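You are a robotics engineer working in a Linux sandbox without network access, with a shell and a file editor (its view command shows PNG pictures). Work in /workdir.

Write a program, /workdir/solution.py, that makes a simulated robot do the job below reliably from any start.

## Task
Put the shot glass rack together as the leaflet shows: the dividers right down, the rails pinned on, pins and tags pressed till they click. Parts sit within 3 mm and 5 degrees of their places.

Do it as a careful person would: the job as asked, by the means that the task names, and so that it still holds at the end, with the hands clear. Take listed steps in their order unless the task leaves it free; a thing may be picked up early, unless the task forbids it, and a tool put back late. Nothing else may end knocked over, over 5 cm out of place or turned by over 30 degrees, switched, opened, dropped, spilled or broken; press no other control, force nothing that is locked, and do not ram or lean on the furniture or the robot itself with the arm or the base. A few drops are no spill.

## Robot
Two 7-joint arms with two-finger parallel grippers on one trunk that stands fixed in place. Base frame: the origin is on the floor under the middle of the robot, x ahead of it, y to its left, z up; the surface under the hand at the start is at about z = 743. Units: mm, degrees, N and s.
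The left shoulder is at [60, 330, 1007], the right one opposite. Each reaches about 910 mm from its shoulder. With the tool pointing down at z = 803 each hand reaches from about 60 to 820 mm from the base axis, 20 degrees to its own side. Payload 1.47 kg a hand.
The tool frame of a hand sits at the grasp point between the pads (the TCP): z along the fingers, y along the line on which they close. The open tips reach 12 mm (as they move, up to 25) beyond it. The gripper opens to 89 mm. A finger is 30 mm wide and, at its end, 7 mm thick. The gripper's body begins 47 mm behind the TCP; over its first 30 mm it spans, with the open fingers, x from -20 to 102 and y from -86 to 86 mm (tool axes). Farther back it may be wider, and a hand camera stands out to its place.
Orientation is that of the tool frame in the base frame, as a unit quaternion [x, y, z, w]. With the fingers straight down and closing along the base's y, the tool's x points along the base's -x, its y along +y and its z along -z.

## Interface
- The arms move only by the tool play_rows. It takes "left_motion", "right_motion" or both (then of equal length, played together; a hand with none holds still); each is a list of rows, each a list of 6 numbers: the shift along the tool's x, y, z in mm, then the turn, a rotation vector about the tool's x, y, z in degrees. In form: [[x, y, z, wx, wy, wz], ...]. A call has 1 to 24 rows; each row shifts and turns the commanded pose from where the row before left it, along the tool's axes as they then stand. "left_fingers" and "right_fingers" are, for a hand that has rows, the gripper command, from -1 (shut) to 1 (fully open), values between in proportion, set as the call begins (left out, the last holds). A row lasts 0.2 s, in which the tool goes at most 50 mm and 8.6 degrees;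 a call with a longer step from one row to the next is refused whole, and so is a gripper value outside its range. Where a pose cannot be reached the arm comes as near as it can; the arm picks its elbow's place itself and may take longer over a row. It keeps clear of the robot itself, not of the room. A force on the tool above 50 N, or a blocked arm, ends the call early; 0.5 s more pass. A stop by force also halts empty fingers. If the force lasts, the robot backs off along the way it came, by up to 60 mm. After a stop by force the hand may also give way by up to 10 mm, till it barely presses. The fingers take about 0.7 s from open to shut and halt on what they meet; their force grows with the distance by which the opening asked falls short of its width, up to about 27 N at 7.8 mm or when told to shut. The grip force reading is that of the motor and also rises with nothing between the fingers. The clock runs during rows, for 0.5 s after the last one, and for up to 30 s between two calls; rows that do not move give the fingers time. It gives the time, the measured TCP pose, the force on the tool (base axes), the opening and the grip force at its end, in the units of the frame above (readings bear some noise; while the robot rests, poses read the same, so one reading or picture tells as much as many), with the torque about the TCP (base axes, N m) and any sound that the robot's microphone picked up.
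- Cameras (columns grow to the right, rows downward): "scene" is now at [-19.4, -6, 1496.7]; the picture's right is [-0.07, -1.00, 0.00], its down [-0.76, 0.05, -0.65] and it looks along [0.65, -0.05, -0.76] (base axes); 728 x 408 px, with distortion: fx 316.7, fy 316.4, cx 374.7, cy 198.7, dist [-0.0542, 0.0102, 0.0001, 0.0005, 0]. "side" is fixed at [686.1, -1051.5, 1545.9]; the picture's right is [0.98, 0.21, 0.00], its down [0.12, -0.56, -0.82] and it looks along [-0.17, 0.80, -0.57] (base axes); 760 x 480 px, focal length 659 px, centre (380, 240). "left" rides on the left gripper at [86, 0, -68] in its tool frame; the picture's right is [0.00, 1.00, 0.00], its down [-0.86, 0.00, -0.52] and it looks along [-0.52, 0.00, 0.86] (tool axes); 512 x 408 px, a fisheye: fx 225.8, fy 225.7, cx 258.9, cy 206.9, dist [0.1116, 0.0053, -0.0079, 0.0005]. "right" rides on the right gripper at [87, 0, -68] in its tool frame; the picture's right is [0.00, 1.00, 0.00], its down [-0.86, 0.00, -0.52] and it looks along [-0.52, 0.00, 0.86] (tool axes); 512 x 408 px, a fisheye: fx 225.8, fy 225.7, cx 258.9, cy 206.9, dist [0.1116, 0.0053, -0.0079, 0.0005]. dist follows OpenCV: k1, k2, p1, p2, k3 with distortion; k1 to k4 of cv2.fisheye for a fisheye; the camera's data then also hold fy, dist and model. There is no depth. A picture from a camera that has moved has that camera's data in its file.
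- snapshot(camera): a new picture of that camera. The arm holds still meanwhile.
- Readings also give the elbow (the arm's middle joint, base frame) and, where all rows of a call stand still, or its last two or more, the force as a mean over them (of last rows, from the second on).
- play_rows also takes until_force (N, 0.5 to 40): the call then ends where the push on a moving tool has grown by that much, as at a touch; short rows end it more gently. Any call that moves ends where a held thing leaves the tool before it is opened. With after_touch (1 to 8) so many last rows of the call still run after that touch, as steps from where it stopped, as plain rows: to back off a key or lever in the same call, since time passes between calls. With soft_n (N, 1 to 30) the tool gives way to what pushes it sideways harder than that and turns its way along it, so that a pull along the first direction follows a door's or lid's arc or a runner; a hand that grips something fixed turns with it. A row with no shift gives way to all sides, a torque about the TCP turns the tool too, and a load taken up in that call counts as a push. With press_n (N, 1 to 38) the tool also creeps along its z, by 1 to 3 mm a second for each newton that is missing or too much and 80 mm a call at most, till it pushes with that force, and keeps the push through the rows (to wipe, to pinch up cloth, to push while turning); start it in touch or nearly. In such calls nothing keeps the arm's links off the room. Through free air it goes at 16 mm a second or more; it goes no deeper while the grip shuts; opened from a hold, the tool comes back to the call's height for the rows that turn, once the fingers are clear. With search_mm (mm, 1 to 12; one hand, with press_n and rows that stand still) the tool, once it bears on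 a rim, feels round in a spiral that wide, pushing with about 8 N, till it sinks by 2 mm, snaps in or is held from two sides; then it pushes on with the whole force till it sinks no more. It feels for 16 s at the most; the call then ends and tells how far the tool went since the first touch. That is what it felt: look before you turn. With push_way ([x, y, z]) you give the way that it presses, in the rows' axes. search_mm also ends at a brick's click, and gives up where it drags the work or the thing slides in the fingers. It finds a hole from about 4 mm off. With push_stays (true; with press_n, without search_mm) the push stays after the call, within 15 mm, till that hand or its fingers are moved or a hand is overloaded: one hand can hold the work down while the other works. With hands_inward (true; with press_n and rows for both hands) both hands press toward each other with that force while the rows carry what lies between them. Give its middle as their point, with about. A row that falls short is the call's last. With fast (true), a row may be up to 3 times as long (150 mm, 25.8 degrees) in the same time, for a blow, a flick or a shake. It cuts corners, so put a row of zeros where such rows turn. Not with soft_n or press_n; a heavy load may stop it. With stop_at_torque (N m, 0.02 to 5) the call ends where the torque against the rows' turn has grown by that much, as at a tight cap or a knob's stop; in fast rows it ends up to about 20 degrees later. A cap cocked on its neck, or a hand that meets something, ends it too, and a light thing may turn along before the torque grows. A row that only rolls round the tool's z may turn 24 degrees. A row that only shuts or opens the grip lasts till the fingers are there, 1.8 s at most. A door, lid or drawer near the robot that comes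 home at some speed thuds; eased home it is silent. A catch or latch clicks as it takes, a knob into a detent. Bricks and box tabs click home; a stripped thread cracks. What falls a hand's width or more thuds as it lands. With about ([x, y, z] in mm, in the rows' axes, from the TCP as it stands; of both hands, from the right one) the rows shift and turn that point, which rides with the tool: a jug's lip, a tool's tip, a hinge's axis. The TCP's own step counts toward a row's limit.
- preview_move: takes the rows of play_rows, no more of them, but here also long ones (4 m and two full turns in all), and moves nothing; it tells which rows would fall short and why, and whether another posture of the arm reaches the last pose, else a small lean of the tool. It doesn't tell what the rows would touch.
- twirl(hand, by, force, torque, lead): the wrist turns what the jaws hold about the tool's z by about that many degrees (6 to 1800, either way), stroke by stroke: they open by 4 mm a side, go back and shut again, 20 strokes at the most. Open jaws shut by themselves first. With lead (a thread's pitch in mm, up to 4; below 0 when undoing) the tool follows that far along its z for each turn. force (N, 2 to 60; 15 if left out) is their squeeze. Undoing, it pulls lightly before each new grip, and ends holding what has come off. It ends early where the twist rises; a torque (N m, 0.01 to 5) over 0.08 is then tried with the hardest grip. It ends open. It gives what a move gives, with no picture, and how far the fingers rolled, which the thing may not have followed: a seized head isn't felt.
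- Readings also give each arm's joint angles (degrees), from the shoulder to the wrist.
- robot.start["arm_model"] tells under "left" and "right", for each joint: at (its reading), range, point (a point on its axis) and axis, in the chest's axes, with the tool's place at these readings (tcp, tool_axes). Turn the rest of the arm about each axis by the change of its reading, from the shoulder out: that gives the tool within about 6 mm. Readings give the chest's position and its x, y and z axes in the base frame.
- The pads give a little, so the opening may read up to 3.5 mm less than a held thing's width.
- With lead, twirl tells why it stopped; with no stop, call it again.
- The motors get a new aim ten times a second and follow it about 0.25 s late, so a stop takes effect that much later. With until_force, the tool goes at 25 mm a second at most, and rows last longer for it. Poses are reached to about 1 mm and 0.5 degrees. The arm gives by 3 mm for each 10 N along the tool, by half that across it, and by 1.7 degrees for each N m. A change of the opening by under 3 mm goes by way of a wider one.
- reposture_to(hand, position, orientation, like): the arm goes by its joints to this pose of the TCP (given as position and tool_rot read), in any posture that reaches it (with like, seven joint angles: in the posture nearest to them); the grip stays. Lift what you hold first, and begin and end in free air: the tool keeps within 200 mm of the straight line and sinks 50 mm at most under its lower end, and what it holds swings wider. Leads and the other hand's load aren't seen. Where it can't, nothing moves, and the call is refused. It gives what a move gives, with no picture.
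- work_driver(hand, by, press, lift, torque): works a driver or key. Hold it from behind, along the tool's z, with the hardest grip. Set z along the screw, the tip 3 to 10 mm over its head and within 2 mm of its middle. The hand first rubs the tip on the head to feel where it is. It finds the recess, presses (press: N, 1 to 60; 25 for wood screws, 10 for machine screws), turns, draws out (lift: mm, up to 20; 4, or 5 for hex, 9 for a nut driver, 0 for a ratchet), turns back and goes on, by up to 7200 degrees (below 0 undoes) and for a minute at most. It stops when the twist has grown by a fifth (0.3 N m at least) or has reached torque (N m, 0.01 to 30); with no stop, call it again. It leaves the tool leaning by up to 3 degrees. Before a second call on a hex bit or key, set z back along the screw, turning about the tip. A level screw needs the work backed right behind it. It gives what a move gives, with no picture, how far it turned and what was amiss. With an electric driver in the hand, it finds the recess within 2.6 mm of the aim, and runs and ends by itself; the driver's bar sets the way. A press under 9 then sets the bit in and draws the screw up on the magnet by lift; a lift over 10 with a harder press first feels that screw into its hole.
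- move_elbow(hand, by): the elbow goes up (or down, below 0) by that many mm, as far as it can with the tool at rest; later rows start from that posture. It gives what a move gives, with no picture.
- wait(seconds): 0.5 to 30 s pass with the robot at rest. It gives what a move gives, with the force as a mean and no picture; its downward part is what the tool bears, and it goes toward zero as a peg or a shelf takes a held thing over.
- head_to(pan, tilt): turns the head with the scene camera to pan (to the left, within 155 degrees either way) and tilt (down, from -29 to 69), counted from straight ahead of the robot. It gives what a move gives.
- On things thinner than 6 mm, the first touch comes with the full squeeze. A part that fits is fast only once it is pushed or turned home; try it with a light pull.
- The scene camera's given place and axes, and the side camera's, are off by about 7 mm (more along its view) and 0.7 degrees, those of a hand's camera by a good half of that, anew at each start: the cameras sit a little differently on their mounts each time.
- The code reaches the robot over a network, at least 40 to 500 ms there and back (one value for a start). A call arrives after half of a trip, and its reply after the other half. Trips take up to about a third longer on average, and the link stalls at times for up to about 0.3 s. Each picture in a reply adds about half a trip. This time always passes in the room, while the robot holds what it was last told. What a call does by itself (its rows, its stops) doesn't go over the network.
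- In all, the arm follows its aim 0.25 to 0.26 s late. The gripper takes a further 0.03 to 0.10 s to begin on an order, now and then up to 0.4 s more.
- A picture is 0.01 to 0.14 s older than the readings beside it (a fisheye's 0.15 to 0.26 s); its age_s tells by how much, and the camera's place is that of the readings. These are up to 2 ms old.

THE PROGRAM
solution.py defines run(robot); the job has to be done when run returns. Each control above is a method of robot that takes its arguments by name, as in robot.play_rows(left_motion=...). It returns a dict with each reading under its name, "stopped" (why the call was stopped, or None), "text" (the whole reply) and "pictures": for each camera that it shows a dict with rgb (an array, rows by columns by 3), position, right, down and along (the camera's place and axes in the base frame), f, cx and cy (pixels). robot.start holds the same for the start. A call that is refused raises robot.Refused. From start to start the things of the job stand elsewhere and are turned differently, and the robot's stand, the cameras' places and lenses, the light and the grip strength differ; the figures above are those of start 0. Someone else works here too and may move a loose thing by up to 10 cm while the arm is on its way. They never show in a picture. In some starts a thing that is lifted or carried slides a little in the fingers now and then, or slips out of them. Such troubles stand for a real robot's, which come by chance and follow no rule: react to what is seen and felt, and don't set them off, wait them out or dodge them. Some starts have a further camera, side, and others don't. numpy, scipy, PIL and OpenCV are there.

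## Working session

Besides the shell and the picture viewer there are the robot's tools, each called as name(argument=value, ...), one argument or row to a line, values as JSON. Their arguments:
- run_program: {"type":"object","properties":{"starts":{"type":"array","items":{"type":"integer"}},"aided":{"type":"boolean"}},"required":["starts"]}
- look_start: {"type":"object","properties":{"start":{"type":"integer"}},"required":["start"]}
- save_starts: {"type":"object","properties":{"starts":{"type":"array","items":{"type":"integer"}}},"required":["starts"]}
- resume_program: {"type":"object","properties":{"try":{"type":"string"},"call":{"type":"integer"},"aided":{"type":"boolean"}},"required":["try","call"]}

Start 0 reads:
clock: 0.0
left_position: [440.2, 143.0, 995.1]
left_tool_rot: [0.0, 1.0, 0.0, 0.0]
left_ft_force: [0.3, 0.6, 0.0]
left_ft_torque: [-0.03, -0.01, 0.03]
left_finger_gap: 88.9
left_gripper_force: 0.0
left_joint angles: [67.1, -12.6, -37.9, 122.7, -8.3, 67.5, -146.9]
left_elbow: [81.3, 363.5, 1301.0]
right_position: [448.9, -289.8, 995.3]
right_tool_rot: [0.0, 1.0, 0.0, 0.0]
right_ft_force: [0.1, 0.4, -0.9]
right_ft_torque: [0.03, 0.0, 0.0]
right_finger_gap: 88.9
right_gripper_force: 0.1
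right_joint angles: [76.6, -35.4, -58.0, 127.1, -30.5, 75.7, -147.6]
right_elbow: [67.6, -483.0, 1262.8]
chest position: [0.0, 0.1, 1006.9]
chest axes: [[1.0, 0.0, 0.0], [0.0, 1.0, 0.0], [0.0, 0.0, 1.0]]
head pan, tilt: [-4.1, 49.5]
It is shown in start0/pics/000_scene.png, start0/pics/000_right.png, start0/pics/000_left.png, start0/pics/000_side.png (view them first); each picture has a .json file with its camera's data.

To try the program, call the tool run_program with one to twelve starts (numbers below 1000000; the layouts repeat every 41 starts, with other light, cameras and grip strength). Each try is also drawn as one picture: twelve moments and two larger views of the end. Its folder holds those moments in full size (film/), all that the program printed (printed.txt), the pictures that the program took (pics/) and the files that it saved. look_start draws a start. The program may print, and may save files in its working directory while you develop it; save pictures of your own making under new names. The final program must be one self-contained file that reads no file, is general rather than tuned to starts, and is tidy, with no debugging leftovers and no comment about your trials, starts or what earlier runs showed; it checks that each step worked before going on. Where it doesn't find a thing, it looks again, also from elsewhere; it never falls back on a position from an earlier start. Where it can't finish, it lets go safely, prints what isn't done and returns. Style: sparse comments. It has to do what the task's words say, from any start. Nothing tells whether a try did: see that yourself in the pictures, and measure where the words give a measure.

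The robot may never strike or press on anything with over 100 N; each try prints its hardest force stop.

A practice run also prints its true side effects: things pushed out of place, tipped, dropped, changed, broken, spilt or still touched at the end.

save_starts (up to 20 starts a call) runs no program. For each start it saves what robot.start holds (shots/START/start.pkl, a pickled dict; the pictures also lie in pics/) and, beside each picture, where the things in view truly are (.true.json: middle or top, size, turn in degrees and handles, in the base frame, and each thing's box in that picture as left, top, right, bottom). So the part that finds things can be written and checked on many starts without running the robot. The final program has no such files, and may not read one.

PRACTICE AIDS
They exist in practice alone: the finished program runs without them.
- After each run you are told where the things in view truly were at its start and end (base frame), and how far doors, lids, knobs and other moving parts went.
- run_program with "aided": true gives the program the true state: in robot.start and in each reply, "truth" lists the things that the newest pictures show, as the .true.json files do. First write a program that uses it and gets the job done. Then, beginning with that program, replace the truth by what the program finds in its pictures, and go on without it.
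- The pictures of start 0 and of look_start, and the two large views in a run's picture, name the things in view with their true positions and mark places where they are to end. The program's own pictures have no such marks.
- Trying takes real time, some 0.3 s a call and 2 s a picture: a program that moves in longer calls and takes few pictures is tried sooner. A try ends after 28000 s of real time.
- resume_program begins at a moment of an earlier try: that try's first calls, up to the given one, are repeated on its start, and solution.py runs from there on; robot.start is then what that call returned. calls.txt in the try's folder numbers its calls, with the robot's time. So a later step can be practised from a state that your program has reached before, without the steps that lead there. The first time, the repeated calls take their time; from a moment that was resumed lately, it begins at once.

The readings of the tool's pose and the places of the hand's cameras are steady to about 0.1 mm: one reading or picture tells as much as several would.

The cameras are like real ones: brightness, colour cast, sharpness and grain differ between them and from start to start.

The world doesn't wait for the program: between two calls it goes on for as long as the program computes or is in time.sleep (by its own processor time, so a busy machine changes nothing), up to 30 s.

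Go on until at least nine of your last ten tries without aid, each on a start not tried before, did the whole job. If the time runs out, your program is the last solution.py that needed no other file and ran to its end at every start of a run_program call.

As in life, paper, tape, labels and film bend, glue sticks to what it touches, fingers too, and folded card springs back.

```bash
cd /workdir; ls -laR . | head -50; nproc; free -g; python3 -c "import cv2, numpy, scipy; print(cv2.__version__, numpy.__version__, scipy.__version__)"; cat start0/pics/*.json
```

```text
.:
total 16
drwxr-xr-x  4 agent agent 4096 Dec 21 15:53 .
drwxr-xr-x 22 root  root  4096 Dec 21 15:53 ..
drwxr-xr-x  2 agent agent 4096 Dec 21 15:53 pics
drwxr-xr-x  3 agent agent 4096 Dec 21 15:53 start0

./pics:
total 8
drwxr-xr-x 2 agent agent 4096 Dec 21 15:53 .
drwxr-xr-x 4 agent agent 4096 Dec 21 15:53 ..

./start0:
total 12
drwxr-xr-x 3 agent agent 4096 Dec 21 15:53 .
drwxr-xr-x 4 agent agent 4096 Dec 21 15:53 ..
drwxr-xr-x 2 agent agent 4096 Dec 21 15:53 pics

./start0/pics:
total 1516
drwxr-xr-x 2 agent agent   4096 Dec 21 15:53 .
drwxr-xr-x 3 agent agent   4096 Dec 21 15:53 ..
-rw-r--r-- 1 agent agent    269 Jan  1  1970 000_left.json
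-rw-r--r-- 1 agent agent 283706 Jan  1  1970 000_left.png
-rw-r--r-- 1 agent agent    271 Jan  1  1970 000_right.json
-rw-r--r-- 1 agent agent 300651 Jan  1  1970 000_right.png
-rw-r--r-- 1 agent agent    274 Jan  1  1970 000_scene.json
-rw-r--r-- 1 agent agent 403399 Jan  1  1970 000_scene.png
-rw-r--r-- 1 agent agent    196 Jan  1  1970 000_side.json
-rw-r--r-- 1 agent agent 530731 Jan  1  1970 000_side.png
2
               total        used        free      shared  buff/cache   available
Mem:               3           0           3           0           0           3
Swap:              0           0           0
4.12.0 2.3.5 1.16.1
{"position": [353.5, 143.1, 1063.4], "right": [-0.0009, 1.0, 0.0003], "down": [0.8562, 0.0007, 0.5167], "along": [0.5167, 0.0007, -0.8562], "f": 225.8, "cx": 258.9, "cy": 206.9, "fy": 225.7, "dist": [0.1116, 0.0053, -0.0079, 0.0005], "model": "fisheye", "age_s": 0.218}{"position": [361.4, -289.6, 1062.7], "right": [-0.0006, 1.0, -0.0002], "down": [0.8559, 0.0006, 0.5171], "along": [0.5171, 0.0002, -0.8559], "f": 225.8, "cx": 258.9, "cy": 206.9, "fy": 225.7, "dist": [0.1116, 0.0053, -0.0079, 0.0005], "model": "fisheye", "age_s": 0.156}{"position": [-19.4, -6.0, 1496.7], "right": [-0.0721, -0.9974, 0.0], "down": [-0.7579, 0.0548, -0.6501], "along": [0.6484, -0.0469, -0.7598], "f": 316.7, "cx": 374.7, "cy": 198.7, "fy": 316.4, "dist": [-0.0542, 0.0102, 0.0001, 0.0005, 0], "model": "radial", "age_s": 0.043}{"position": [686.1, -1051.5, 1545.9], "right": [0.9773, 0.2118, 0.0], "down": [0.1215, -0.5607, -0.819], "along": [-0.1734, 0.8005, -0.5737], "f": 659.4, "cx": 380.0, "cy": 240.0, "age_s": 0.084}
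```

View /workdir/start0/pics/000_scene.png

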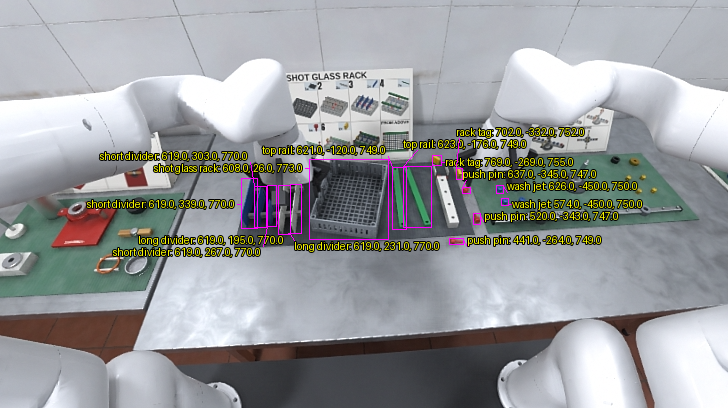

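View /workdir/start0/pics/000_right.png

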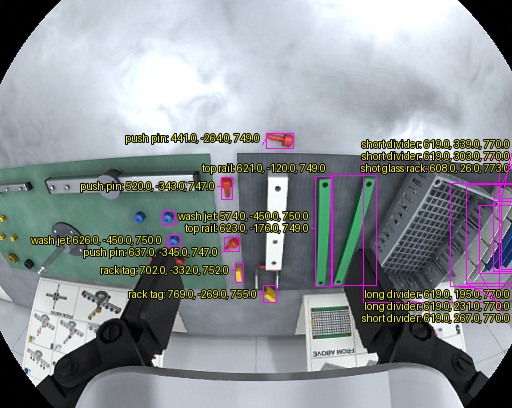

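View /workdir/start0/pics/000_left.png

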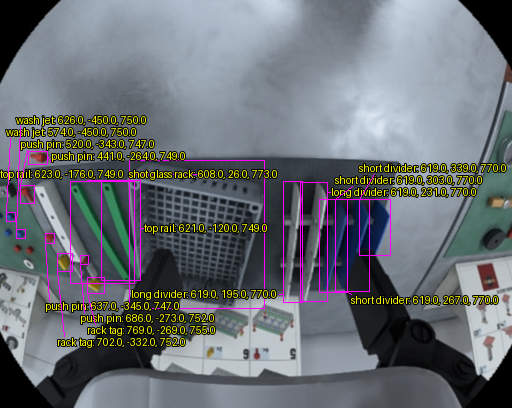

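View /workdir/start0/pics/000_side.png

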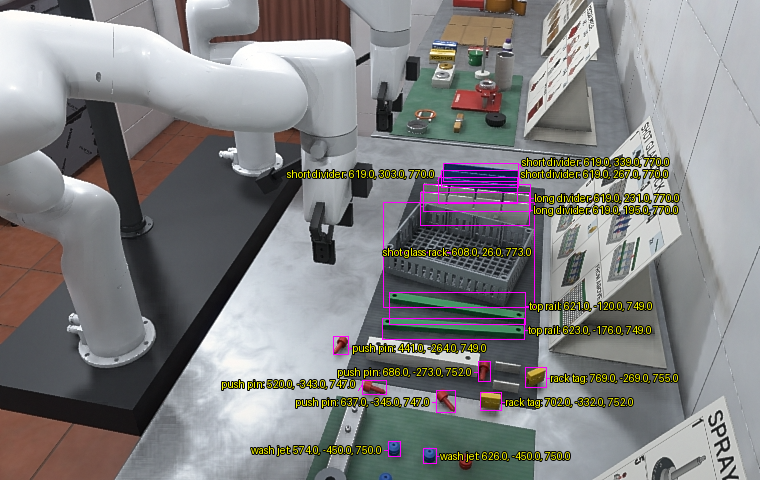

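save_starts(
  starts=[0,1,2,3,4,5,6,7,8,9,10,11,12,13,14,15,16,17,18,19],
)

```text
shots/0: start.pkl, pics/000_scene.true.json, pics/000_right.true.json, pics/000_left.true.json, pics/000_side.true.json
shots/1: start.pkl, pics/000_scene.true.json, pics/000_right.true.json, pics/000_left.true.json, pics/000_side.true.json
shots/2: start.pkl, pics/000_scene.true.json, pics/000_right.true.json, pics/000_left.true.json, pics/000_side.true.json
shots/3: start.pkl, pics/000_scene.true.json, pics/000_right.true.json, pics/000_left.true.json, pics/000_side.true.json
shots/4: start.pkl, pics/000_scene.true.json, pics/000_right.true.json, pics/000_left.true.json, pics/000_side.true.json
shots/5: start.pkl, pics/000_scene.true.json, pics/000_right.true.json, pics/000_left.true.json, pics/000_side.true.json
shots/6: start.pkl, pics/000_scene.true.json, pics/000_right.true.json, pics/000_left.true.json, pics/000_side.true.json
shots/7: start.pkl, pics/000_scene.true.json, pics/000_right.true.json, pics/000_left.true.json, pics/000_side.true.json
shots/8: start.pkl, pics/000_scene.true.json, pics/000_right.true.json, pics/000_left.true.json, pics/000_side.true.json
shots/9: start.pkl, pics/000_scene.true.json, pics/000_right.true.json, pics/000_left.true.json, pics/000_side.true.json
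shots/10: start.pkl, pics/000_scene.true.json, pics/000_right.true.json, pics/000_left.true.json, pics/000_side.true.json
shots/11: start.pkl, pics/000_scene.true.json, pics/000_right.true.json, pics/000_left.true.json, pics/000_side.true.json
shots/12: start.pkl, pics/000_scene.true.json, pics/000_right.true.json, pics/000_left.true.json, pics/000_side.true.json
shots/13: start.pkl, pics/000_scene.true.json, pics/000_right.true.json, pics/000_left.true.json, pics/000_side.true.json
shots/14: start.pkl, pics/000_scene.true.json, pics/000_right.true.json, pics/000_left.true.json, pics/000_side.true.json
shots/15: start.pkl, pics/000_scene.true.json, pics/000_right.true.json, pics/000_left.true.json, pics/000_side.true.json
shots/16: start.pkl, pics/000_scene.true.json, pics/000_right.true.json, pics/000_left.true.json, pics/000_side.true.json
shots/17: start.pkl, pics/000_scene.true.json, pics/000_right.true.json, pics/000_left.true.json, pics/000_side.true.json
shots/18: start.pkl, pics/000_scene.true.json, pics/000_right.true.json, pics/000_left.true.json, pics/000_side.true.json
shots/19: start.pkl, pics/000_scene.true.json, pics/000_right.true.json, pics/000_left.true.json, pics/000_side.true.json
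```

save_starts(
  starts=[20,21,22,23,24,25,26,27,28,29,30,31,32,33,34,35,36,37,38,39],
)

```text
shots/20: start.pkl, pics/000_scene.true.json, pics/000_right.true.json, pics/000_left.true.json, pics/000_side.true.json
shots/21: start.pkl, pics/000_scene.true.json, pics/000_right.true.json, pics/000_left.true.json, pics/000_side.true.json
shots/22: start.pkl, pics/000_scene.true.json, pics/000_right.true.json, pics/000_left.true.json, pics/000_side.true.json
shots/23: start.pkl, pics/000_scene.true.json, pics/000_right.true.json, pics/000_left.true.json, pics/000_side.true.json
shots/24: start.pkl, pics/000_scene.true.json, pics/000_right.true.json, pics/000_left.true.json, pics/000_side.true.json
shots/25: start.pkl, pics/000_scene.true.json, pics/000_right.true.json, pics/000_left.true.json, pics/000_side.true.json
shots/26: start.pkl, pics/000_scene.true.json, pics/000_right.true.json, pics/000_left.true.json, pics/000_side.true.json
shots/27: start.pkl, pics/000_scene.true.json, pics/000_right.true.json, pics/000_left.true.json, pics/000_side.true.json
shots/28: start.pkl, pics/000_scene.true.json, pics/000_right.true.json, pics/000_left.true.json, pics/000_side.true.json
shots/29: start.pkl, pics/000_scene.true.json, pics/000_right.true.json, pics/000_left.true.json, pics/000_side.true.json
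shots/30: start.pkl, pics/000_scene.true.json, pics/000_right.true.json, pics/000_left.true.json, pics/000_side.true.json
shots/31: start.pkl, pics/000_scene.true.json, pics/000_right.true.json, pics/000_left.true.json, pics/000_side.true.json
shots/32: start.pkl, pics/000_scene.true.json, pics/000_right.true.json, pics/000_left.true.json, pics/000_side.true.json
shots/33: start.pkl, pics/000_scene.true.json, pics/000_right.true.json, pics/000_left.true.json, pics/000_side.true.json
shots/34: start.pkl, pics/000_scene.true.json, pics/000_right.true.json, pics/000_left.true.json, pics/000_side.true.json
shots/35: start.pkl, pics/000_scene.true.json, pics/000_right.true.json, pics/000_left.true.json, pics/000_side.true.json
shots/36: start.pkl, pics/000_scene.true.json, pics/000_right.true.json, pics/000_left.true.json, pics/000_side.true.json
shots/37: start.pkl, pics/000_scene.true.json, pics/000_right.true.json, pics/000_left.true.json, pics/000_side.true.json
shots/38: start.pkl, pics/000_scene.true.json, pics/000_right.true.json, pics/000_left.true.json, pics/000_side.true.json
shots/39: start.pkl, pics/000_scene.true.json, pics/000_right.true.json, pics/000_left.true.json, pics/000_side.true.json
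```

```bash
cd /workdir; ls shots/0/pics; cat shots/0/pics/000_side.true.json; echo; python3 -c "
import pickle
s=pickle.load(open('shots/0/start.pkl','rb'))
for k,v in s.items():
    if k=='pictures':
        for c,p in v.items(): print(c,{a:(b.shape if a=='rgb' else b) for a,b in p.items()})
    else: print(k,repr(v))
"
```

```text
000_left.json
000_left.png
000_left.true.json
000_right.json
000_right.png
000_right.true.json
000_scene.json
000_scene.png
000_scene.true.json
000_side.json
000_side.png
000_side.true.json
{"time_s": 0.0, "things": [{"name": "shot glass rack", "centre": [608.0, 26.0, 773.0], "size": [248.0, 188.0, 60.0], "yaw": -13.0, "tilt": 0, "foot_top_z": [743.0, 803.0], "box": [383, 202, 534, 307]}, {"name": "long divider", "centre": [619.0, 195.0, 770.0], "size": [239.0, 3.0, 54.0], "yaw": 0.0, "tilt": 0, "foot_top_z": [743.0, 797.0], "box": [420, 192, 529, 225]}, {"name": "long divider", "centre": [619.0, 231.0, 770.0], "size": [239.0, 3.0, 54.0], "yaw": 0.0, "tilt": 0, "foot_top_z": [743.0, 797.0], "box": [423, 184, 530, 211]}, {"name": "short divider", "centre": [619.0, 267.0, 770.0], "size": [179.0, 3.0, 54.0], "yaw": 0.0, "tilt": 0, "foot_top_z": [743.0, 797.0], "box": [438, 177, 517, 203]}, {"name": "short divider", "centre": [619.0, 303.0, 770.0], "size": [179.0, 3.0, 54.0], "yaw": 0.0, "tilt": 0, "foot_top_z": [743.0, 797.0], "box": [441, 170, 518, 187]}, {"name": "short divider", "centre": [619.0, 339.0, 770.0], "size": [179.0, 3.0, 54.0], "yaw": 0.0, "tilt": 0, "foot_top_z": [743.0, 797.0], "box": [443, 163, 518, 181]}, {"name": "top rail", "centre": [621.0, -120.0, 749.0], "size": [248.0, 19.0, 12.0], "yaw": -1.0, "tilt": 0, "foot_top_z": [743.0, 755.0], "box": [389, 292, 525, 324]}, {"name": "top rail", "centre": [623.0, -176.0, 749.0],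 "size": [248.0, 19.0, 12.0], "yaw": 7.0, "tilt": 0, "foot_top_z": [743.0, 755.0], "box": [382, 318, 524, 339]}, {"name": "push pin", "centre": [441.0, -264.0, 749.0], "size": [18.0, 18.0, 37.0], "yaw": 168.0, "tilt": 90, "foot_top_z": [740.0, 758.0], "box": [333, 336, 348, 354]}, {"name": "push pin", "centre": [520.0, -343.0, 747.0], "size": [18.0, 18.0, 37.0], "yaw": -89.0, "tilt": 77, "foot_top_z": [733.0, 762.0], "box": [362, 380, 386, 394]}, {"name": "push pin", "centre": [637.0, -345.0, 747.0], "size": [18.0, 18.0, 37.0], "yaw": -131.0, "tilt": 77, "foot_top_z": [734.0, 760.0], "box": [436, 390, 455, 412]}, {"name": "push pin", "centre": [686.0, -273.0, 752.0], "size": [18.0, 18.0, 37.0], "yaw": 178.0, "tilt": 90, "foot_top_z": [743.0, 761.0], "box": [478, 361, 490, 381]}, {"name": "rack tag", "centre": [769.0, -269.0, 755.0], "size": [10.0, 30.0, 25.0], "yaw": 130.0, "tilt": 0, "foot_top_z": [743.0, 768.0], "box": [525, 367, 546, 387]}, {"name": "rack tag", "centre": [702.0, -332.0, 752.0], "size": [10.0, 30.0, 25.0], "yaw": 92.0, "tilt": 0, "foot_top_z": [740.0, 765.0], "box": [480, 392, 501, 410]}, {"name": "wash jet", "centre": [574.0, -450.0, 750.0], "size": [18.0, 18.0, 15.0], "yaw": -90.0, "tilt": 0, "foot_top_z": [743.0, 758.0], "box": [388, 441, 400, 456]}, {"name": "wash jet", "centre": [626.0, -450.0, 750.0], "size": [18.0, 18.0, 15.0], "yaw": -90.0, "tilt": 0, "foot_top_z": [743.0, 758.0], "box": [423, 448, 436, 463]}]}
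stopped None
text 'clock: 0.0\nleft_position: [440.2, 143.0, 995.1]\nleft_tool_rot: [0.0, 1.0, 0.0, 0.0]\nleft_ft_force: [0.3, 0.6, 0.0]\nleft_ft_torque: [-0.03, -0.01, 0.03]\nleft_finger_gap: 88.9\nleft_gripper_force: 0.0\nleft_joint angles: [67.1, -12.6, -37.9, 122.7, -8.3, 67.5, -146.9]\nleft_elbow: [81.3, 363.5, 1301.0]\nright_position: [448.9, -289.8, 995.3]\nright_tool_rot: [0.0, 1.0, 0.0, 0.0]\nright_ft_force: [0.1, 0.4, -0.9]\nright_ft_torque: [0.03, 0.0, 0.0]\nright_finger_gap: 88.9\nright_gripper_force: 0.1\nright_joint angles: [76.6, -35.4, -58.0, 127.1, -30.5, 75.7, -147.6]\nright_elbow: [67.6, -483.0, 1262.8]\nchest position: [0.0, 0.1, 1006.9]\nchest axes: [[1.0, 0.0, 0.0], [0.0, 1.0, 0.0], [0.0, 0.0, 1.0]]\nhead pan, tilt: [-4.1, 49.5]'
clock 0.0
left_position [440.2, 143.0, 995.1]
left_tool_rot [0.0, 1.0, 0.0, 0.0]
left_ft_force [0.3, 0.6, 0.0]
left_ft_torque [-0.03, -0.01, 0.03]
left_finger_gap 88.9
left_gripper_force 0.0
left_joint angles [67.1, -12.6, -37.9, 122.7, -8.3, 67.5, -146.9]
left_elbow [81.3, 363.5, 1301.0]
right_position [448.9, -289.8, 995.3]
right_tool_rot [0.0, 1.0, 0.0, 0.0]
right_ft_force [0.1, 0.4, -0.9]
right_ft_torque [0.03, 0.0, 0.0]
right_finger_gap 88.9
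right_gripper_force 0.1
right_joint angles [76.6, -35.4, -58.0, 127.1, -30.5, 75.7, -147.6]
right_elbow [67.6, -483.0, 1262.8]
chest position [0.0, 0.1, 1006.9]
chest axes [[1.0, 0.0, 0.0], [0.0, 1.0, 0.0], [0.0, 0.0, 1.0]]
head pan, tilt [-4.1, 49.5]
scene {'position': array([ -19.4,   -6. , 1496.7]), 'right': array([-0.0721, -0.9974,  0.    ]), 'down': array([-0.7579,  0.0548, -0.6501]), 'along': array([ 0.6484, -0.0469, -0.7598]), 'f': 316.7, 'cx': 374.7, 'cy': 198.7, 'fy': 316.4, 'dist': array([-0.0542,  0.0102,  0.0001,  0.0005,  0.    ]), 'model': 'radial', 'age_s': 0.043, 'rgb': (408, 728, 3)}
right {'position': array([ 361.4, -289.6, 1062.7]), 'right': array([-6.e-04,  1.e+00, -2.e-04]), 'down': array([8.559e-01, 6.000e-04, 5.171e-01]), 'along': array([ 5.171e-01,  2.000e-04, -8.559e-01]), 'f': 225.8, 'cx': 258.9, 'cy': 206.9, 'fy': 225.7, 'dist': array([ 0.1116,  0.0053, -0.0079,  0.0005]), 'model': 'fisheye', 'age_s': 0.156, 'rgb': (408, 512, 3)}
left {'position': array([ 353.5,  143.1, 1063.4]), 'right': array([-9.e-04,  1.e+00,  3.e-04]), 'down': array([8.562e-01, 7.000e-04, 5.167e-01]), 'along': array([ 5.167e-01,  7.000e-04, -8.562e-01]), 'f': 225.8, 'cx': 258.9, 'cy': 206.9, 'fy': 225.7, 'dist': array([ 0.1116,  0.0053, -0.0079,  0.0005]), 'model': 'fisheye', 'age_s': 0.218, 'rgb': (408, 512, 3)}
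side {'position': array([  686.1, -1051.5,  1545.9]), 'right': array([0.9773, 0.2118, 0.    ]), 'down': array([ 0.1215, -0.5607, -0.819 ]), 'along': array([-0.1734,  0.8005, -0.5737]), 'f': 659.4, 'cx': 380.0, 'cy': 240.0, 'age_s': 0.084, 'rgb': (480, 760, 3)}
arm_model {'left': {'at': [67.15, -12.56, -37.91, 122.65, -8.32, 67.54, -146.89], 'range': [[-175.0, 175.0], [-116.0, 118.0], [-175.0, 175.0], [-3.0, 181.0], [-175.0, 175.0], [-95.0, 178.0], [-175.0, 175.0]], 'point': [[60.0, 330.0, 0.0], [60.0, 330.0, 0.0], [35.3, 388.7, 286.0], [80.7, 364.0, 295.0], [376.5, 184.5, 235.0], [376.5, 184.5, 235.0], [440.1, 143.0, 138.0]], 'axis': [[0.0, 0.0, -1.0], [0.9215, 0.3883, 0.0], [0.0845, -0.2004, -0.9761], [0.4941, 0.8591, -0.1336], [-0.7741, 0.5047, 0.3822], [0.5462, 0.8377, 0.0], [0.0001, -0.0001, 1.0]], 'slides': [False, False, False, False, False, False, False], 'tcp': [440.1, 143.0, -11.8], 'tool_axes': [[-1.0, 0.0, 0.0001], [0.0, 1.0, 0.0001], [-0.0001, 0.0001, -1.0]]}, 'right': {'at': [76.56, -35.45, -57.95, 127.13, -30.49, 75.73, -147.62], 'range': [[-175.0, 175.0], [-116.0, 118.0], [-175.0, 175.0], [-3.0, 181.0], [-175.0, 175.0], [-95.0, 178.0], [-175.0, 175.0]], 'point': [[60.0, -330.0, 0.0], [60.0, -330.0, 0.0], [20.5, -495.3, 238.7], [69.0, -483.5, 254.8], [384.4, -330.3, 235.2], [384.4, -330.3, 235.2], [448.6, -289.7, 138.2]], 'axis': [[0.0, 0.0, 1.0], [-0.9726, 0.2325, 0.0], [-0.1348, -0.5641, 0.8147], [-0.3556, 0.7949, 0.4916], [0.8188, 0.5186, -0.2464], [-0.5351, 0.8448, -0.0002], [0.0002, -0.0001, -1.0]], 'slides': [False, False, False, False, False, False, False], 'tcp': [448.7, -289.7, -11.6], 'tool_axes': [[-1.0, 0.0005, -0.0002], [0.0005, 1.0, -0.0001], [0.0002, -0.0001, -1.0]]}}
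```

save_starts(
  starts=[40,41,42,43,44,45,46,47,48,49,50,51,52,53,54,55,56,57,58,59],
)

```text
shots/40: start.pkl, pics/000_scene.true.json, pics/000_right.true.json, pics/000_left.true.json, pics/000_side.true.json
shots/41: start.pkl, pics/000_scene.true.json, pics/000_right.true.json, pics/000_left.true.json, pics/000_side.true.json
shots/42: start.pkl, pics/000_scene.true.json, pics/000_right.true.json, pics/000_left.true.json, pics/000_side.true.json
shots/43: start.pkl, pics/000_scene.true.json, pics/000_right.true.json, pics/000_left.true.json, pics/000_side.true.json
shots/44: start.pkl, pics/000_scene.true.json, pics/000_right.true.json, pics/000_left.true.json, pics/000_side.true.json
shots/45: start.pkl, pics/000_scene.true.json, pics/000_right.true.json, pics/000_left.true.json, pics/000_side.true.json
shots/46: start.pkl, pics/000_scene.true.json, pics/000_right.true.json, pics/000_left.true.json, pics/000_side.true.json
shots/47: start.pkl, pics/000_scene.true.json, pics/000_right.true.json, pics/000_left.true.json, pics/000_side.true.json
shots/48: start.pkl, pics/000_scene.true.json, pics/000_right.true.json, pics/000_left.true.json, pics/000_side.true.json
shots/49: start.pkl, pics/000_scene.true.json, pics/000_right.true.json, pics/000_left.true.json, pics/000_side.true.json
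shots/50: start.pkl, pics/000_scene.true.json, pics/000_right.true.json, pics/000_left.true.json, pics/000_side.true.json
shots/51: start.pkl, pics/000_scene.true.json, pics/000_right.true.json, pics/000_left.true.json, pics/000_side.true.json
shots/52: start.pkl, pics/000_scene.true.json, pics/000_right.true.json, pics/000_left.true.json, pics/000_side.true.json
shots/53: start.pkl, pics/000_scene.true.json, pics/000_right.true.json, pics/000_left.true.json, pics/000_side.true.json
shots/54: start.pkl, pics/000_scene.true.json, pics/000_right.true.json, pics/000_left.true.json, pics/000_side.true.json
shots/55: start.pkl, pics/000_scene.true.json, pics/000_right.true.json, pics/000_left.true.json, pics/000_side.true.json
shots/56: start.pkl, pics/000_scene.true.json, pics/000_right.true.json, pics/000_left.true.json, pics/000_side.true.json
shots/57: start.pkl, pics/000_scene.true.json, pics/000_right.true.json, pics/000_left.true.json, pics/000_side.true.json
shots/58: start.pkl, pics/000_scene.true.json, pics/000_right.true.json, pics/000_left.true.json, pics/000_side.true.json
shots/59: start.pkl, pics/000_scene.true.json, pics/000_right.true.json, pics/000_left.true.json, pics/000_side.true.json
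```

```bash
cd /workdir; mkdir -p tools view; cat > tools/truth.py <<'E'
import json,glob,pickle
def truth(s):
    d={}
    for f in sorted(glob.glob(f'/workdir/shots/{s}/pics/*.true.json')):
        for t in json.load(open(f))['things']:
            d[(t['name'],tuple(t['centre']))]=t
    return sorted(d.values(),key=lambda t:(t['name'],t['centre'][1]))
def start(s): return pickle.load(open(f'/workdir/shots/{s}/start.pkl','rb'))
E
python3 -c "
import sys; sys.path.insert(0,'tools')
from truth import *
for s in range(12):
    st=start(s)
    print('==',s,list(st['pictures']),st['left_position'],st['right_position'],st['chest position'],st['head pan, tilt'])
    for t in truth(s): print('   ',t['name'],t['centre'],t['size'],t['yaw'],t['tilt'],t['foot_top_z'])
"
```

```text
== 0 ['scene', 'right', 'left', 'side'] [440.2, 143.0, 995.1] [448.9, -289.8, 995.3] [0.0, 0.1, 1006.9] [-4.1, 49.5]
    long divider [619.0, 195.0, 770.0] [239.0, 3.0, 54.0] 0.0 0 [743.0, 797.0]
    long divider [619.0, 231.0, 770.0] [239.0, 3.0, 54.0] 0.0 0 [743.0, 797.0]
    push pin [637.0, -345.0, 747.0] [18.0, 18.0, 37.0] -131.0 77 [734.0, 760.0]
    push pin [520.0, -343.0, 747.0] [18.0, 18.0, 37.0] -89.0 77 [733.0, 762.0]
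    push pin [686.0, -273.0, 752.0] [18.0, 18.0, 37.0] 178.0 90 [743.0, 761.0]
    push pin [441.0, -264.0, 749.0] [18.0, 18.0, 37.0] 168.0 90 [740.0, 758.0]
    rack tag [702.0, -332.0, 752.0] [10.0, 30.0, 25.0] 92.0 0 [740.0, 765.0]
    rack tag [769.0, -269.0, 755.0] [10.0, 30.0, 25.0] 130.0 0 [743.0, 768.0]
    short divider [619.0, 267.0, 770.0] [179.0, 3.0, 54.0] 0.0 0 [743.0, 797.0]
    short divider [619.0, 303.0, 770.0] [179.0, 3.0, 54.0] 0.0 0 [743.0, 797.0]
    short divider [619.0, 339.0, 770.0] [179.0, 3.0, 54.0] 0.0 0 [743.0, 797.0]
    shot glass rack [608.0, 26.0, 773.0] [248.0, 188.0, 60.0] -13.0 0 [743.0, 803.0]
    top rail [623.0, -176.0, 749.0] [248.0, 19.0, 12.0] 7.0 0 [743.0, 755.0]
    top rail [621.0, -120.0, 749.0] [248.0, 19.0, 12.0] -1.0 0 [743.0, 755.0]
    wash jet [574.0, -450.0, 750.0] [18.0, 18.0, 15.0] -90.0 0 [743.0, 758.0]
    wash jet [626.0, -450.0, 750.0] [18.0, 18.0, 15.0] -90.0 0 [743.0, 758.0]
== 1 ['scene', 'right', 'left', 'side'] [423.6, 186.6, 1025.1] [439.1, -145.9, 995.6] [-0.1, -0.1, 1007.2] [8.8, 49.8]
    long divider [619.0, 295.0, 770.0] [239.0, 3.0, 54.0] 0.0 0 [743.0, 797.0]
    long divider [619.0, 331.0, 770.0] [239.0, 3.0, 54.0] 0.0 0 [743.0, 797.0]
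    push pin [593.0, -235.0, 749.0] [18.0, 18.0, 37.0] 82.0 90 [740.0, 758.0]
    push pin [648.0, -195.0, 752.0] [18.0, 18.0, 37.0] -105.0 90 [743.0, 761.0]
    push pin [507.0, -192.0, 752.0] [18.0, 18.0, 37.0] -80.0 90 [743.0, 761.0]
    push pin [609.0, -165.0, 763.0] [18.0, 18.0, 37.0] -90.0 0 [745.0, 782.0]
    rack tag [671.0, -235.0, 752.0] [10.0, 30.0, 25.0] -77.0 0 [740.0, 765.0]
    rack tag [793.0, -121.0, 752.0] [10.0, 30.0, 25.0] 109.0 0 [740.0, 765.0]
    short divider [619.0, 367.0, 770.0] [179.0, 3.0, 54.0] 0.0 0 [743.0, 797.0]
    short divider [619.0, 403.0, 770.0] [179.0, 3.0, 54.0] 0.0 0 [743.0, 797.0]
    short divider [619.0, 439.0, 770.0] [179.0, 3.0, 54.0] 0.0 0 [743.0, 797.0]
    shot glass rack [610.0, 115.0, 773.0] [248.0, 188.0, 60.0] -99.0 0 [743.0, 803.0]
    top rail [628.0, -121.0, 749.0] [248.0, 19.0, 12.0] -4.0 0 [743.0, 755.0]
    top rail [626.0, -60.0, 749.0] [248.0, 19.0, 12.0] -2.0 0 [743.0, 755.0]
    wash jet [574.0, -350.0, 750.0] [18.0, 18.0, 15.0] -90.0 0 [743.0, 758.0]
    wash jet [626.0, -350.0, 750.0] [18.0, 18.0, 15.0] -90.0 0 [743.0, 758.0]
== 2 ['scene', 'right', 'left', 'side'] [434.1, 160.4, 1071.2] [413.2, -208.5, 1033.3] [0.1, -0.1, 1007.0] [2.5, 49.5]
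    long divider [619.0, 295.0, 770.0] [239.0, 3.0, 54.0] 0.0 0 [743.0, 797.0]
    long divider [619.0, 331.0, 770.0] [239.0, 3.0, 54.0] 0.0 0 [743.0, 797.0]
    push pin [660.0, -277.0, 752.0] [18.0, 18.0, 37.0] -50.0 90 [743.0, 761.0]
    push pin [584.0, -275.0, 752.0] [18.0, 18.0, 37.0] -8.0 90 [743.0, 761.0]
    push pin [652.0, -221.0, 749.0] [18.0, 18.0, 37.0] -21.0 90 [738.0, 759.0]
    push pin [485.0, -197.0, 752.0] [18.0, 18.0, 37.0] 112.0 90 [743.0, 761.0]
    rack tag [706.0, -218.0, 755.0] [10.0, 30.0, 25.0] 155.0 0 [743.0, 768.0]
    rack tag [717.0, -171.0, 755.0] [10.0, 30.0, 25.0] 76.0 0 [743.0, 768.0]
    short divider [619.0, 367.0, 770.0] [179.0, 3.0, 54.0] 0.0 0 [743.0, 797.0]
    short divider [619.0, 403.0, 770.0] [179.0, 3.0, 54.0] 0.0 0 [743.0, 797.0]
    short divider [619.0, 439.0, 770.0] [179.0, 3.0, 54.0] 0.0 0 [743.0, 797.0]
    shot glass rack [614.0, 121.0, 773.0] [248.0, 188.0, 60.0] -93.0 0 [743.0, 803.0]
    top rail [617.0, -103.0, 749.0] [248.0, 19.0, 12.0] -2.0 0 [743.0, 755.0]
    top rail [614.0, -45.0, 749.0] [248.0, 19.0, 12.0] -3.0 0 [743.0, 755.0]
    wash jet [574.0, -350.0, 750.0] [18.0, 18.0, 15.0] -90.0 0 [743.0, 758.0]
    wide wash arm [504.0, -435.0, 756.0] [304.0, 44.0, 26.0] -90.0 0 [743.0, 769.0]
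== 3 ['scene', 'right', 'left', 'side'] [371.9, 123.3, 1075.8] [416.9, -200.8, 1038.5] [0.1, 0.0, 1007.1] [-4.8, 51.5]
    long divider [611.0, 141.0, 744.0] [239.0, 3.0, 54.0] -9.0 90 [743.0, 746.0]
    long divider [619.0, 231.0, 770.0] [239.0, 3.0, 54.0] 0.0 0 [743.0, 797.0]
    push pin [568.0, -372.0, 752.0] [18.0, 18.0, 37.0] -57.0 90 [743.0, 761.0]
    push pin [687.0, -368.0, 749.0] [18.0, 18.0, 37.0] 164.0 90 [736.0, 761.0]
    push pin [482.0, -294.0, 752.0] [18.0, 18.0, 37.0] -4.0 90 [743.0, 761.0]
    push pin [559.0, -265.0, 763.0] [18.0, 18.0, 37.0] -90.0 0 [745.0, 782.0]
    rack tag [801.0, -313.0, 752.0] [10.0, 30.0, 25.0] -99.0 0 [740.0, 765.0]
    rack tag [693.0, -275.0, 755.0] [10.0, 30.0, 25.0] -26.0 0 [743.0, 768.0]
    short divider [619.0, 267.0, 770.0] [179.0, 3.0, 54.0] 0.0 0 [743.0, 797.0]
    short divider [619.0, 303.0, 770.0] [179.0, 3.0, 54.0] 0.0 0 [743.0, 797.0]
    short divider [619.0, 339.0, 770.0] [179.0, 3.0, 54.0] 0.0 0 [743.0, 797.0]
    shot glass rack [583.0, -3.0, 773.0] [248.0, 188.0, 60.0] 165.0 0 [743.0, 803.0]
    top rail [627.0, -221.0, 749.0] [248.0, 19.0, 12.0] 4.0 0 [743.0, 755.0]
    top rail [617.0, -162.0, 749.0] [248.0, 19.0, 12.0] -3.0 0 [743.0, 755.0]
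    wash jet [574.0, -450.0, 750.0] [18.0, 18.0, 15.0] -90.0 0 [743.0, 758.0]
    wash jet [626.0, -450.0, 750.0] [18.0, 18.0, 15.0] -90.0 0 [743.0, 758.0]
== 4 ['scene', 'right', 'left', 'side'] [461.9, 25.3, 1050.4] [373.9, -272.8, 1093.4] [0.1, -0.1, 1006.9] [-10.8, 48.5]
    long divider [619.0, 95.0, 770.0] [239.0, 3.0, 54.0] 0.0 0 [743.0, 797.0]
    long divider [619.0, 131.0, 770.0] [239.0, 3.0, 54.0] 0.0 0 [743.0, 797.0]
    push pin [726.0, -456.0, 747.0] [18.0, 18.0, 37.0] -62.0 78 [731.0, 763.0]
    push pin [593.0, -431.0, 752.0] [18.0, 18.0, 37.0] 179.0 90 [743.0, 761.0]
    push pin [550.0, -394.0, 752.0] [18.0, 18.0, 37.0] -73.0 90 [743.0, 761.0]
    push pin [689.0, -376.0, 752.0] [18.0, 18.0, 37.0] 21.0 90 [743.0, 761.0]
    rack tag [774.0, -446.0, 752.0] [10.0, 30.0, 25.0] -161.0 0 [740.0, 765.0]
    rack tag [771.0, -354.0, 755.0] [10.0, 30.0, 25.0] 28.0 0 [743.0, 768.0]
    short divider [664.0, 167.0, 770.0] [179.0, 3.0, 54.0] 0.0 0 [743.0, 797.0]
    short divider [619.0, 203.0, 770.0] [179.0, 3.0, 54.0] 0.0 0 [743.0, 797.0]
    short divider [619.0, 239.0, 770.0] [179.0, 3.0, 54.0] 0.0 0 [743.0, 797.0]
    shot glass rack [613.0, -58.0, 773.0] [248.0, 188.0, 60.0] -83.0 0 [743.0, 803.0]
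    top rail [620.0, -323.0, 749.0] [248.0, 19.0, 12.0] -1.0 0 [743.0, 755.0]
    top rail [620.0, -255.0, 749.0] [248.0, 19.0, 12.0] -3.0 0 [743.0, 755.0]
== 5 ['scene', 'right', 'left', 'side'] [435.8, 155.6, 1045.0] [445.5, -220.5, 1077.5] [0.1, -0.2, 1007.1] [7.4, 50.3]
    long divider [669.0, 245.0, 770.0] [239.0, 3.0, 54.0] 0.0 0 [743.0, 797.0]
    long divider [669.0, 281.0, 770.0] [239.0, 3.0, 54.0] 0.0 0 [743.0, 797.0]
    push pin [772.0, -324.0, 752.0] [18.0, 18.0, 37.0] 137.0 90 [743.0, 761.0]
    push pin [629.0, -323.0, 752.0] [18.0, 18.0, 37.0] 25.0 90 [743.0, 761.0]
    push pin [575.0, -279.0, 749.0] [18.0, 18.0, 37.0] 39.0 90 [740.0, 758.0]
    push pin [528.0, -209.0, 752.0] [18.0, 18.0, 37.0] -17.0 90 [743.0, 761.0]
    rack tag [841.0, -328.0, 745.0] [10.0, 30.0, 25.0] 169.0 90 [740.0, 750.0]
    rack tag [843.0, -238.0, 745.0] [10.0, 30.0, 25.0] -130.0 90 [740.0, 750.0]
    short divider [679.0, 317.0, 770.0] [179.0, 3.0, 54.0] 0.0 0 [743.0, 797.0]
    short divider [669.0, 353.0, 770.0] [179.0, 3.0, 54.0] 0.0 0 [743.0, 797.0]
    short divider [669.0, 389.0, 770.0] [179.0, 3.0, 54.0] 0.0 0 [743.0, 797.0]
    shot glass rack [645.0, 93.0, 773.0] [248.0, 188.0, 60.0] -83.0 0 [743.0, 803.0]
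    top rail [669.0, -157.0, 749.0] [248.0, 19.0, 12.0] 0.0 0 [743.0, 755.0]
    top rail [681.0, -116.0, 749.0] [248.0, 19.0, 12.0] -1.0 0 [743.0, 755.0]
    wash jet [624.0, -400.0, 750.0] [18.0, 18.0, 15.0] -90.0 0 [743.0, 758.0]
    wide wash arm [554.0, -485.0, 756.0] [304.0, 44.0, 26.0] -90.0 0 [743.0, 769.0]
== 6 ['scene', 'right', 'left', 'side'] [362.4, 148.3, 1091.9] [387.7, -252.7, 1068.6] [-0.1, 0.2, 1007.2] [0.6, 49.9]
    long divider [636.0, 180.0, 770.0] [239.0, 3.0, 54.0] 0.0 0 [743.0, 797.0]
    long divider [619.0, 231.0, 770.0] [239.0, 3.0, 54.0] 0.0 0 [743.0, 797.0]
    push pin [581.0, -338.0, 749.0] [18.0, 18.0, 37.0] 30.0 90 [740.0, 758.0]
    push pin [517.0, -316.0, 752.0] [18.0, 18.0, 37.0] 28.0 90 [743.0, 761.0]
    push pin [659.0, -265.0, 763.0] [18.0, 18.0, 37.0] -90.0 0 [745.0, 782.0]
    push pin [543.0, -231.0, 750.0] [18.0, 18.0, 37.0] -3.0 77 [736.0, 764.0]
    rack tag [663.0, -322.0, 755.0] [10.0, 30.0, 25.0] -124.0 0 [743.0, 768.0]
    rack tag [800.0, -222.0, 752.0] [10.0, 30.0, 25.0] 116.0 0 [740.0, 765.0]
    short divider [619.0, 267.0, 770.0] [179.0, 3.0, 54.0] 0.0 0 [743.0, 797.0]
    short divider [619.0, 303.0, 770.0] [179.0, 3.0, 54.0] 0.0 0 [743.0, 797.0]
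    short divider [619.0, 339.0, 770.0] [179.0, 3.0, 54.0] 0.0 0 [743.0, 797.0]
    shot glass rack [595.0, 12.0, 773.0] [248.0, 188.0, 60.0] -162.0 0 [743.0, 803.0]
    top rail [619.0, -207.0, 749.0] [248.0, 19.0, 12.0] 0.0 0 [743.0, 755.0]
    top rail [631.0, -163.0, 749.0] [248.0, 19.0, 12.0] 1.0 0 [743.0, 755.0]
    wash jet [574.0, -450.0, 750.0] [18.0, 18.0, 15.0] -90.0 0 [743.0, 758.0]
    wide wash arm [504.0, -535.0, 756.0] [304.0, 44.0, 26.0] -90.0 0 [743.0, 769.0]
== 7 ['scene', 'right', 'left', 'side'] [407.6, 219.6, 1083.8] [371.5, -123.7, 1096.5] [-0.1, 0.0, 1007.0] [6.1, 49.9]
    long divider [619.0, 295.0, 770.0] [239.0, 3.0, 54.0] 0.0 0 [743.0, 797.0]
    long divider [619.0, 331.0, 770.0] [239.0, 3.0, 54.0] 0.0 0 [743.0, 797.0]
    push pin [658.0, -251.0, 749.0] [18.0, 18.0, 37.0] 179.0 90 [740.0, 758.0]
    push pin [534.0, -241.0, 749.0] [18.0, 18.0, 37.0] -4.0 90 [740.0, 758.0]
    push pin [498.0, -240.0, 749.0] [18.0, 18.0, 37.0] 134.0 90 [738.0, 759.0]
    push pin [577.0, -190.0, 752.0] [18.0, 18.0, 37.0] -78.0 90 [743.0, 761.0]
    rack tag [768.0, -250.0, 745.0] [10.0, 30.0, 25.0] 85.0 90 [740.0, 750.0]
    rack tag [753.0, -190.0, 755.0] [10.0, 30.0, 25.0] -98.0 0 [743.0, 768.0]
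    short divider [619.0, 367.0, 770.0] [179.0, 3.0, 54.0] 0.0 0 [743.0, 797.0]
    short divider [662.0, 402.0, 771.0] [179.0, 3.0, 54.0] 8.0 0 [743.0, 798.0]
    short divider [619.0, 439.0, 770.0] [179.0, 3.0, 54.0] 0.0 0 [743.0, 797.0]
    shot glass rack [619.0, 117.0, 773.0] [248.0, 188.0, 60.0] -73.0 0 [743.0, 803.0]
    top rail [621.0, -125.0, 749.0] [248.0, 19.0, 12.0] -1.0 0 [743.0, 755.0]
    top rail [619.0, -55.0, 749.0] [248.0, 19.0, 12.0] 0.0 0 [743.0, 755.0]
== 8 ['scene', 'right', 'left', 'side'] [372.1, 121.9, 1089.8] [401.7, -229.9, 1075.9] [0.0, 0.1, 1006.9] [-4.3, 48.8]
    long divider [619.0, 195.0, 770.0] [239.0, 3.0, 54.0] 0.0 0 [743.0, 797.0]
    long divider [619.0, 231.0, 770.0] [239.0, 3.0, 54.0] 0.0 0 [743.0, 797.0]
    push pin [664.0, -375.0, 752.0] [18.0, 18.0, 37.0] -10.0 90 [743.0, 761.0]
    push pin [519.0, -291.0, 752.0] [18.0, 18.0, 37.0] 76.0 90 [743.0, 761.0]
    push pin [602.0, -288.0, 752.0] [18.0, 18.0, 37.0] -82.0 90 [743.0, 761.0]
    push pin [558.0, -234.0, 754.0] [18.0, 18.0, 37.0] -7.0 58 [736.0, 773.0]
    rack tag [738.0, -343.0, 745.0] [10.0, 30.0, 25.0] -119.0 90 [740.0, 750.0]
    rack tag [816.0, -303.0, 752.0] [10.0, 30.0, 25.0] 146.0 0 [740.0, 765.0]
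    short divider [619.0, 267.0, 770.0] [179.0, 3.0, 54.0] 0.0 0 [743.0, 797.0]
    short divider [619.0, 303.0, 770.0] [179.0, 3.0, 54.0] 0.0 0 [743.0, 797.0]
    short divider [619.0, 339.0, 770.0] [179.0, 3.0, 54.0] 0.0 0 [743.0, 797.0]
    shot glass rack [584.0, 9.0, 773.0] [248.0, 188.0, 60.0] 77.0 0 [743.0, 803.0]
    top rail [619.0, -207.0, 749.0] [248.0, 19.0, 12.0] 0.0 0 [743.0, 755.0]
    top rail [619.0, -155.0, 749.0] [248.0, 19.0, 12.0] 0.0 0 [743.0, 755.0]
    wash jet [574.0, -450.0, 750.0] [18.0, 18.0, 15.0] -90.0 0 [743.0, 758.0]
== 9 ['scene', 'right', 'left', 'side'] [449.1, 111.8, 1023.8] [472.3, -248.9, 1013.2] [0.0, 0.1, 1007.1] [-2.6, 46.7]
    long divider [619.0, 195.0, 770.0] [239.0, 3.0, 54.0] 0.0 0 [743.0, 797.0]
    long divider [619.0, 231.0, 770.0] [239.0, 3.0, 54.0] 0.0 0 [743.0, 797.0]
    push pin [681.0, -361.0, 749.0] [18.0, 18.0, 37.0] 167.0 90 [740.0, 758.0]
    push pin [571.0, -347.0, 747.0] [18.0, 18.0, 37.0] 179.0 77 [733.0, 762.0]
    push pin [661.0, -303.0, 752.0] [18.0, 18.0, 37.0] 42.0 90 [743.0, 761.0]
    push pin [508.0, -284.0, 763.0] [18.0, 18.0, 37.0] -134.0 3 [744.0, 782.0]
    rack tag [862.0, -289.0, 752.0] [10.0, 30.0, 25.0] 127.0 0 [740.0, 765.0]
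    rack tag [864.0, -234.0, 752.0] [10.0, 30.0, 25.0] -152.0 0 [740.0, 765.0]
    short divider [619.0, 267.0, 770.0] [179.0, 3.0, 54.0] 0.0 0 [743.0, 797.0]
    short divider [619.0, 303.0, 770.0] [179.0, 3.0, 54.0] 0.0 0 [743.0, 797.0]
    short divider [619.0, 339.0, 770.0] [179.0, 3.0, 54.0] 0.0 0 [743.0, 797.0]
    shot glass rack [652.0, 32.0, 773.0] [248.0, 188.0, 60.0] 98.0 0 [743.0, 803.0]
    top rail [613.0, -231.0, 749.0] [248.0, 19.0, 12.0] -4.0 0 [743.0, 755.0]
    top rail [624.0, -154.0, 749.0] [248.0, 19.0, 12.0] -1.0 0 [743.0, 755.0]
    wash jet [574.0, -450.0, 750.0] [18.0, 18.0, 15.0] -90.0 0 [743.0, 758.0]
    wash jet [626.0, -450.0, 750.0] [18.0, 18.0, 15.0] -90.0 0 [743.0, 758.0]
== 10 ['scene', 'right', 'left', 'side'] [454.8, 86.4, 996.3] [460.6, -323.0, 1021.3] [0.0, -0.0, 1007.0] [4.8, 52.2]
    long divider [609.0, 186.0, 770.0] [239.0, 3.0, 54.0] 9.0 0 [743.0, 797.0]
    long divider [619.0, 231.0, 770.0] [239.0, 3.0, 54.0] 0.0 0 [743.0, 797.0]
    push pin [597.0, -349.0, 747.0] [18.0, 18.0, 37.0] 98.0 77 [734.0, 760.0]
    push pin [712.0, -342.0, 748.0] [18.0, 18.0, 37.0] -162.0 75 [734.0, 761.0]
    push pin [435.0, -312.0, 747.0] [18.0, 18.0, 37.0] -14.0 77 [734.0, 761.0]
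    push pin [579.0, -298.0, 752.0] [18.0, 18.0, 37.0] 85.0 90 [743.0, 761.0]
    rack tag [724.0, -255.0, 759.0] [10.0, 30.0, 25.0] -90.0 0 [747.0, 772.0]
    rack tag [779.0, -238.0, 755.0] [10.0, 30.0, 25.0] -51.0 10 [740.0, 770.0]
    short divider [619.0, 267.0, 770.0] [179.0, 3.0, 54.0] 0.0 0 [743.0, 797.0]
    short divider [619.0, 303.0, 770.0] [179.0, 3.0, 54.0] 0.0 0 [743.0, 797.0]
    short divider [619.0, 339.0, 770.0] [179.0, 3.0, 54.0] 0.0 0 [743.0, 797.0]
    shot glass rack [598.0, 1.0, 773.0] [248.0, 188.0, 60.0] -88.0 0 [743.0, 803.0]
    top rail [609.0, -215.0, 749.0] [248.0, 19.0, 12.0] 1.0 0 [743.0, 755.0]
    top rail [610.0, -157.0, 749.0] [248.0, 19.0, 12.0] -1.0 0 [743.0, 755.0]
    wash jet [574.0, -450.0, 750.0] [18.0, 18.0, 15.0] -90.0 0 [743.0, 758.0]
    wash jet [626.0, -450.0, 750.0] [18.0, 18.0, 15.0] -90.0 0 [743.0, 758.0]
== 11 ['scene', 'right', 'left', 'side'] [389.6, 40.8, 1083.5] [420.4, -296.1, 1052.0] [0.0, -0.0, 1007.0] [-4.7, 48.6]
    long divider [608.0, 62.0, 767.0] [239.0, 3.0, 54.0] -3.0 29 [743.0, 792.0]
    long divider [619.0, 131.0, 770.0] [239.0, 3.0, 54.0] 0.0 0 [743.0, 797.0]
    push pin [507.0, -453.0, 747.0] [18.0, 18.0, 37.0] 111.0 77 [731.0, 763.0]
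    push pin [656.0, -410.0, 752.0] [18.0, 18.0, 37.0] 75.0 90 [743.0, 761.0]
    push pin [550.0, -393.0, 750.0] [18.0, 18.0, 37.0] -86.0 77 [734.0, 766.0]
    push pin [655.0, -345.0, 763.0] [18.0, 18.0, 37.0] 37.0 7 [743.0, 783.0]
    rack tag [707.0, -452.0, 752.0] [10.0, 30.0, 25.0] 96.0 0 [740.0, 765.0]
    rack tag [831.0, -422.0, 752.0] [10.0, 30.0, 25.0] 31.0 0 [740.0, 765.0]
    short divider [619.0, 167.0, 770.0] [179.0, 3.0, 54.0] 0.0 0 [743.0, 797.0]
    short divider [619.0, 203.0, 770.0] [179.0, 3.0, 54.0] 0.0 0 [743.0, 797.0]
    short divider [630.0, 239.0, 770.0] [179.0, 3.0, 54.0] 0.0 0 [743.0, 797.0]
    shot glass rack [601.0, -63.0, 773.0] [248.0, 188.0, 60.0] 6.0 0 [743.0, 803.0]
    top rail [609.0, -304.0, 749.0] [248.0, 19.0, 12.0] 0.0 0 [743.0, 755.0]
    top rail [615.0, -256.0, 749.0] [248.0, 19.0, 12.0] -5.0 0 [743.0, 755.0]
    wash jet [574.0, -550.0, 750.0] [18.0, 18.0, 15.0] -90.0 0 [743.0, 758.0]
    wash jet [626.0, -550.0, 750.0] [18.0, 18.0, 15.0] -90.0 0 [743.0, 758.0]
```

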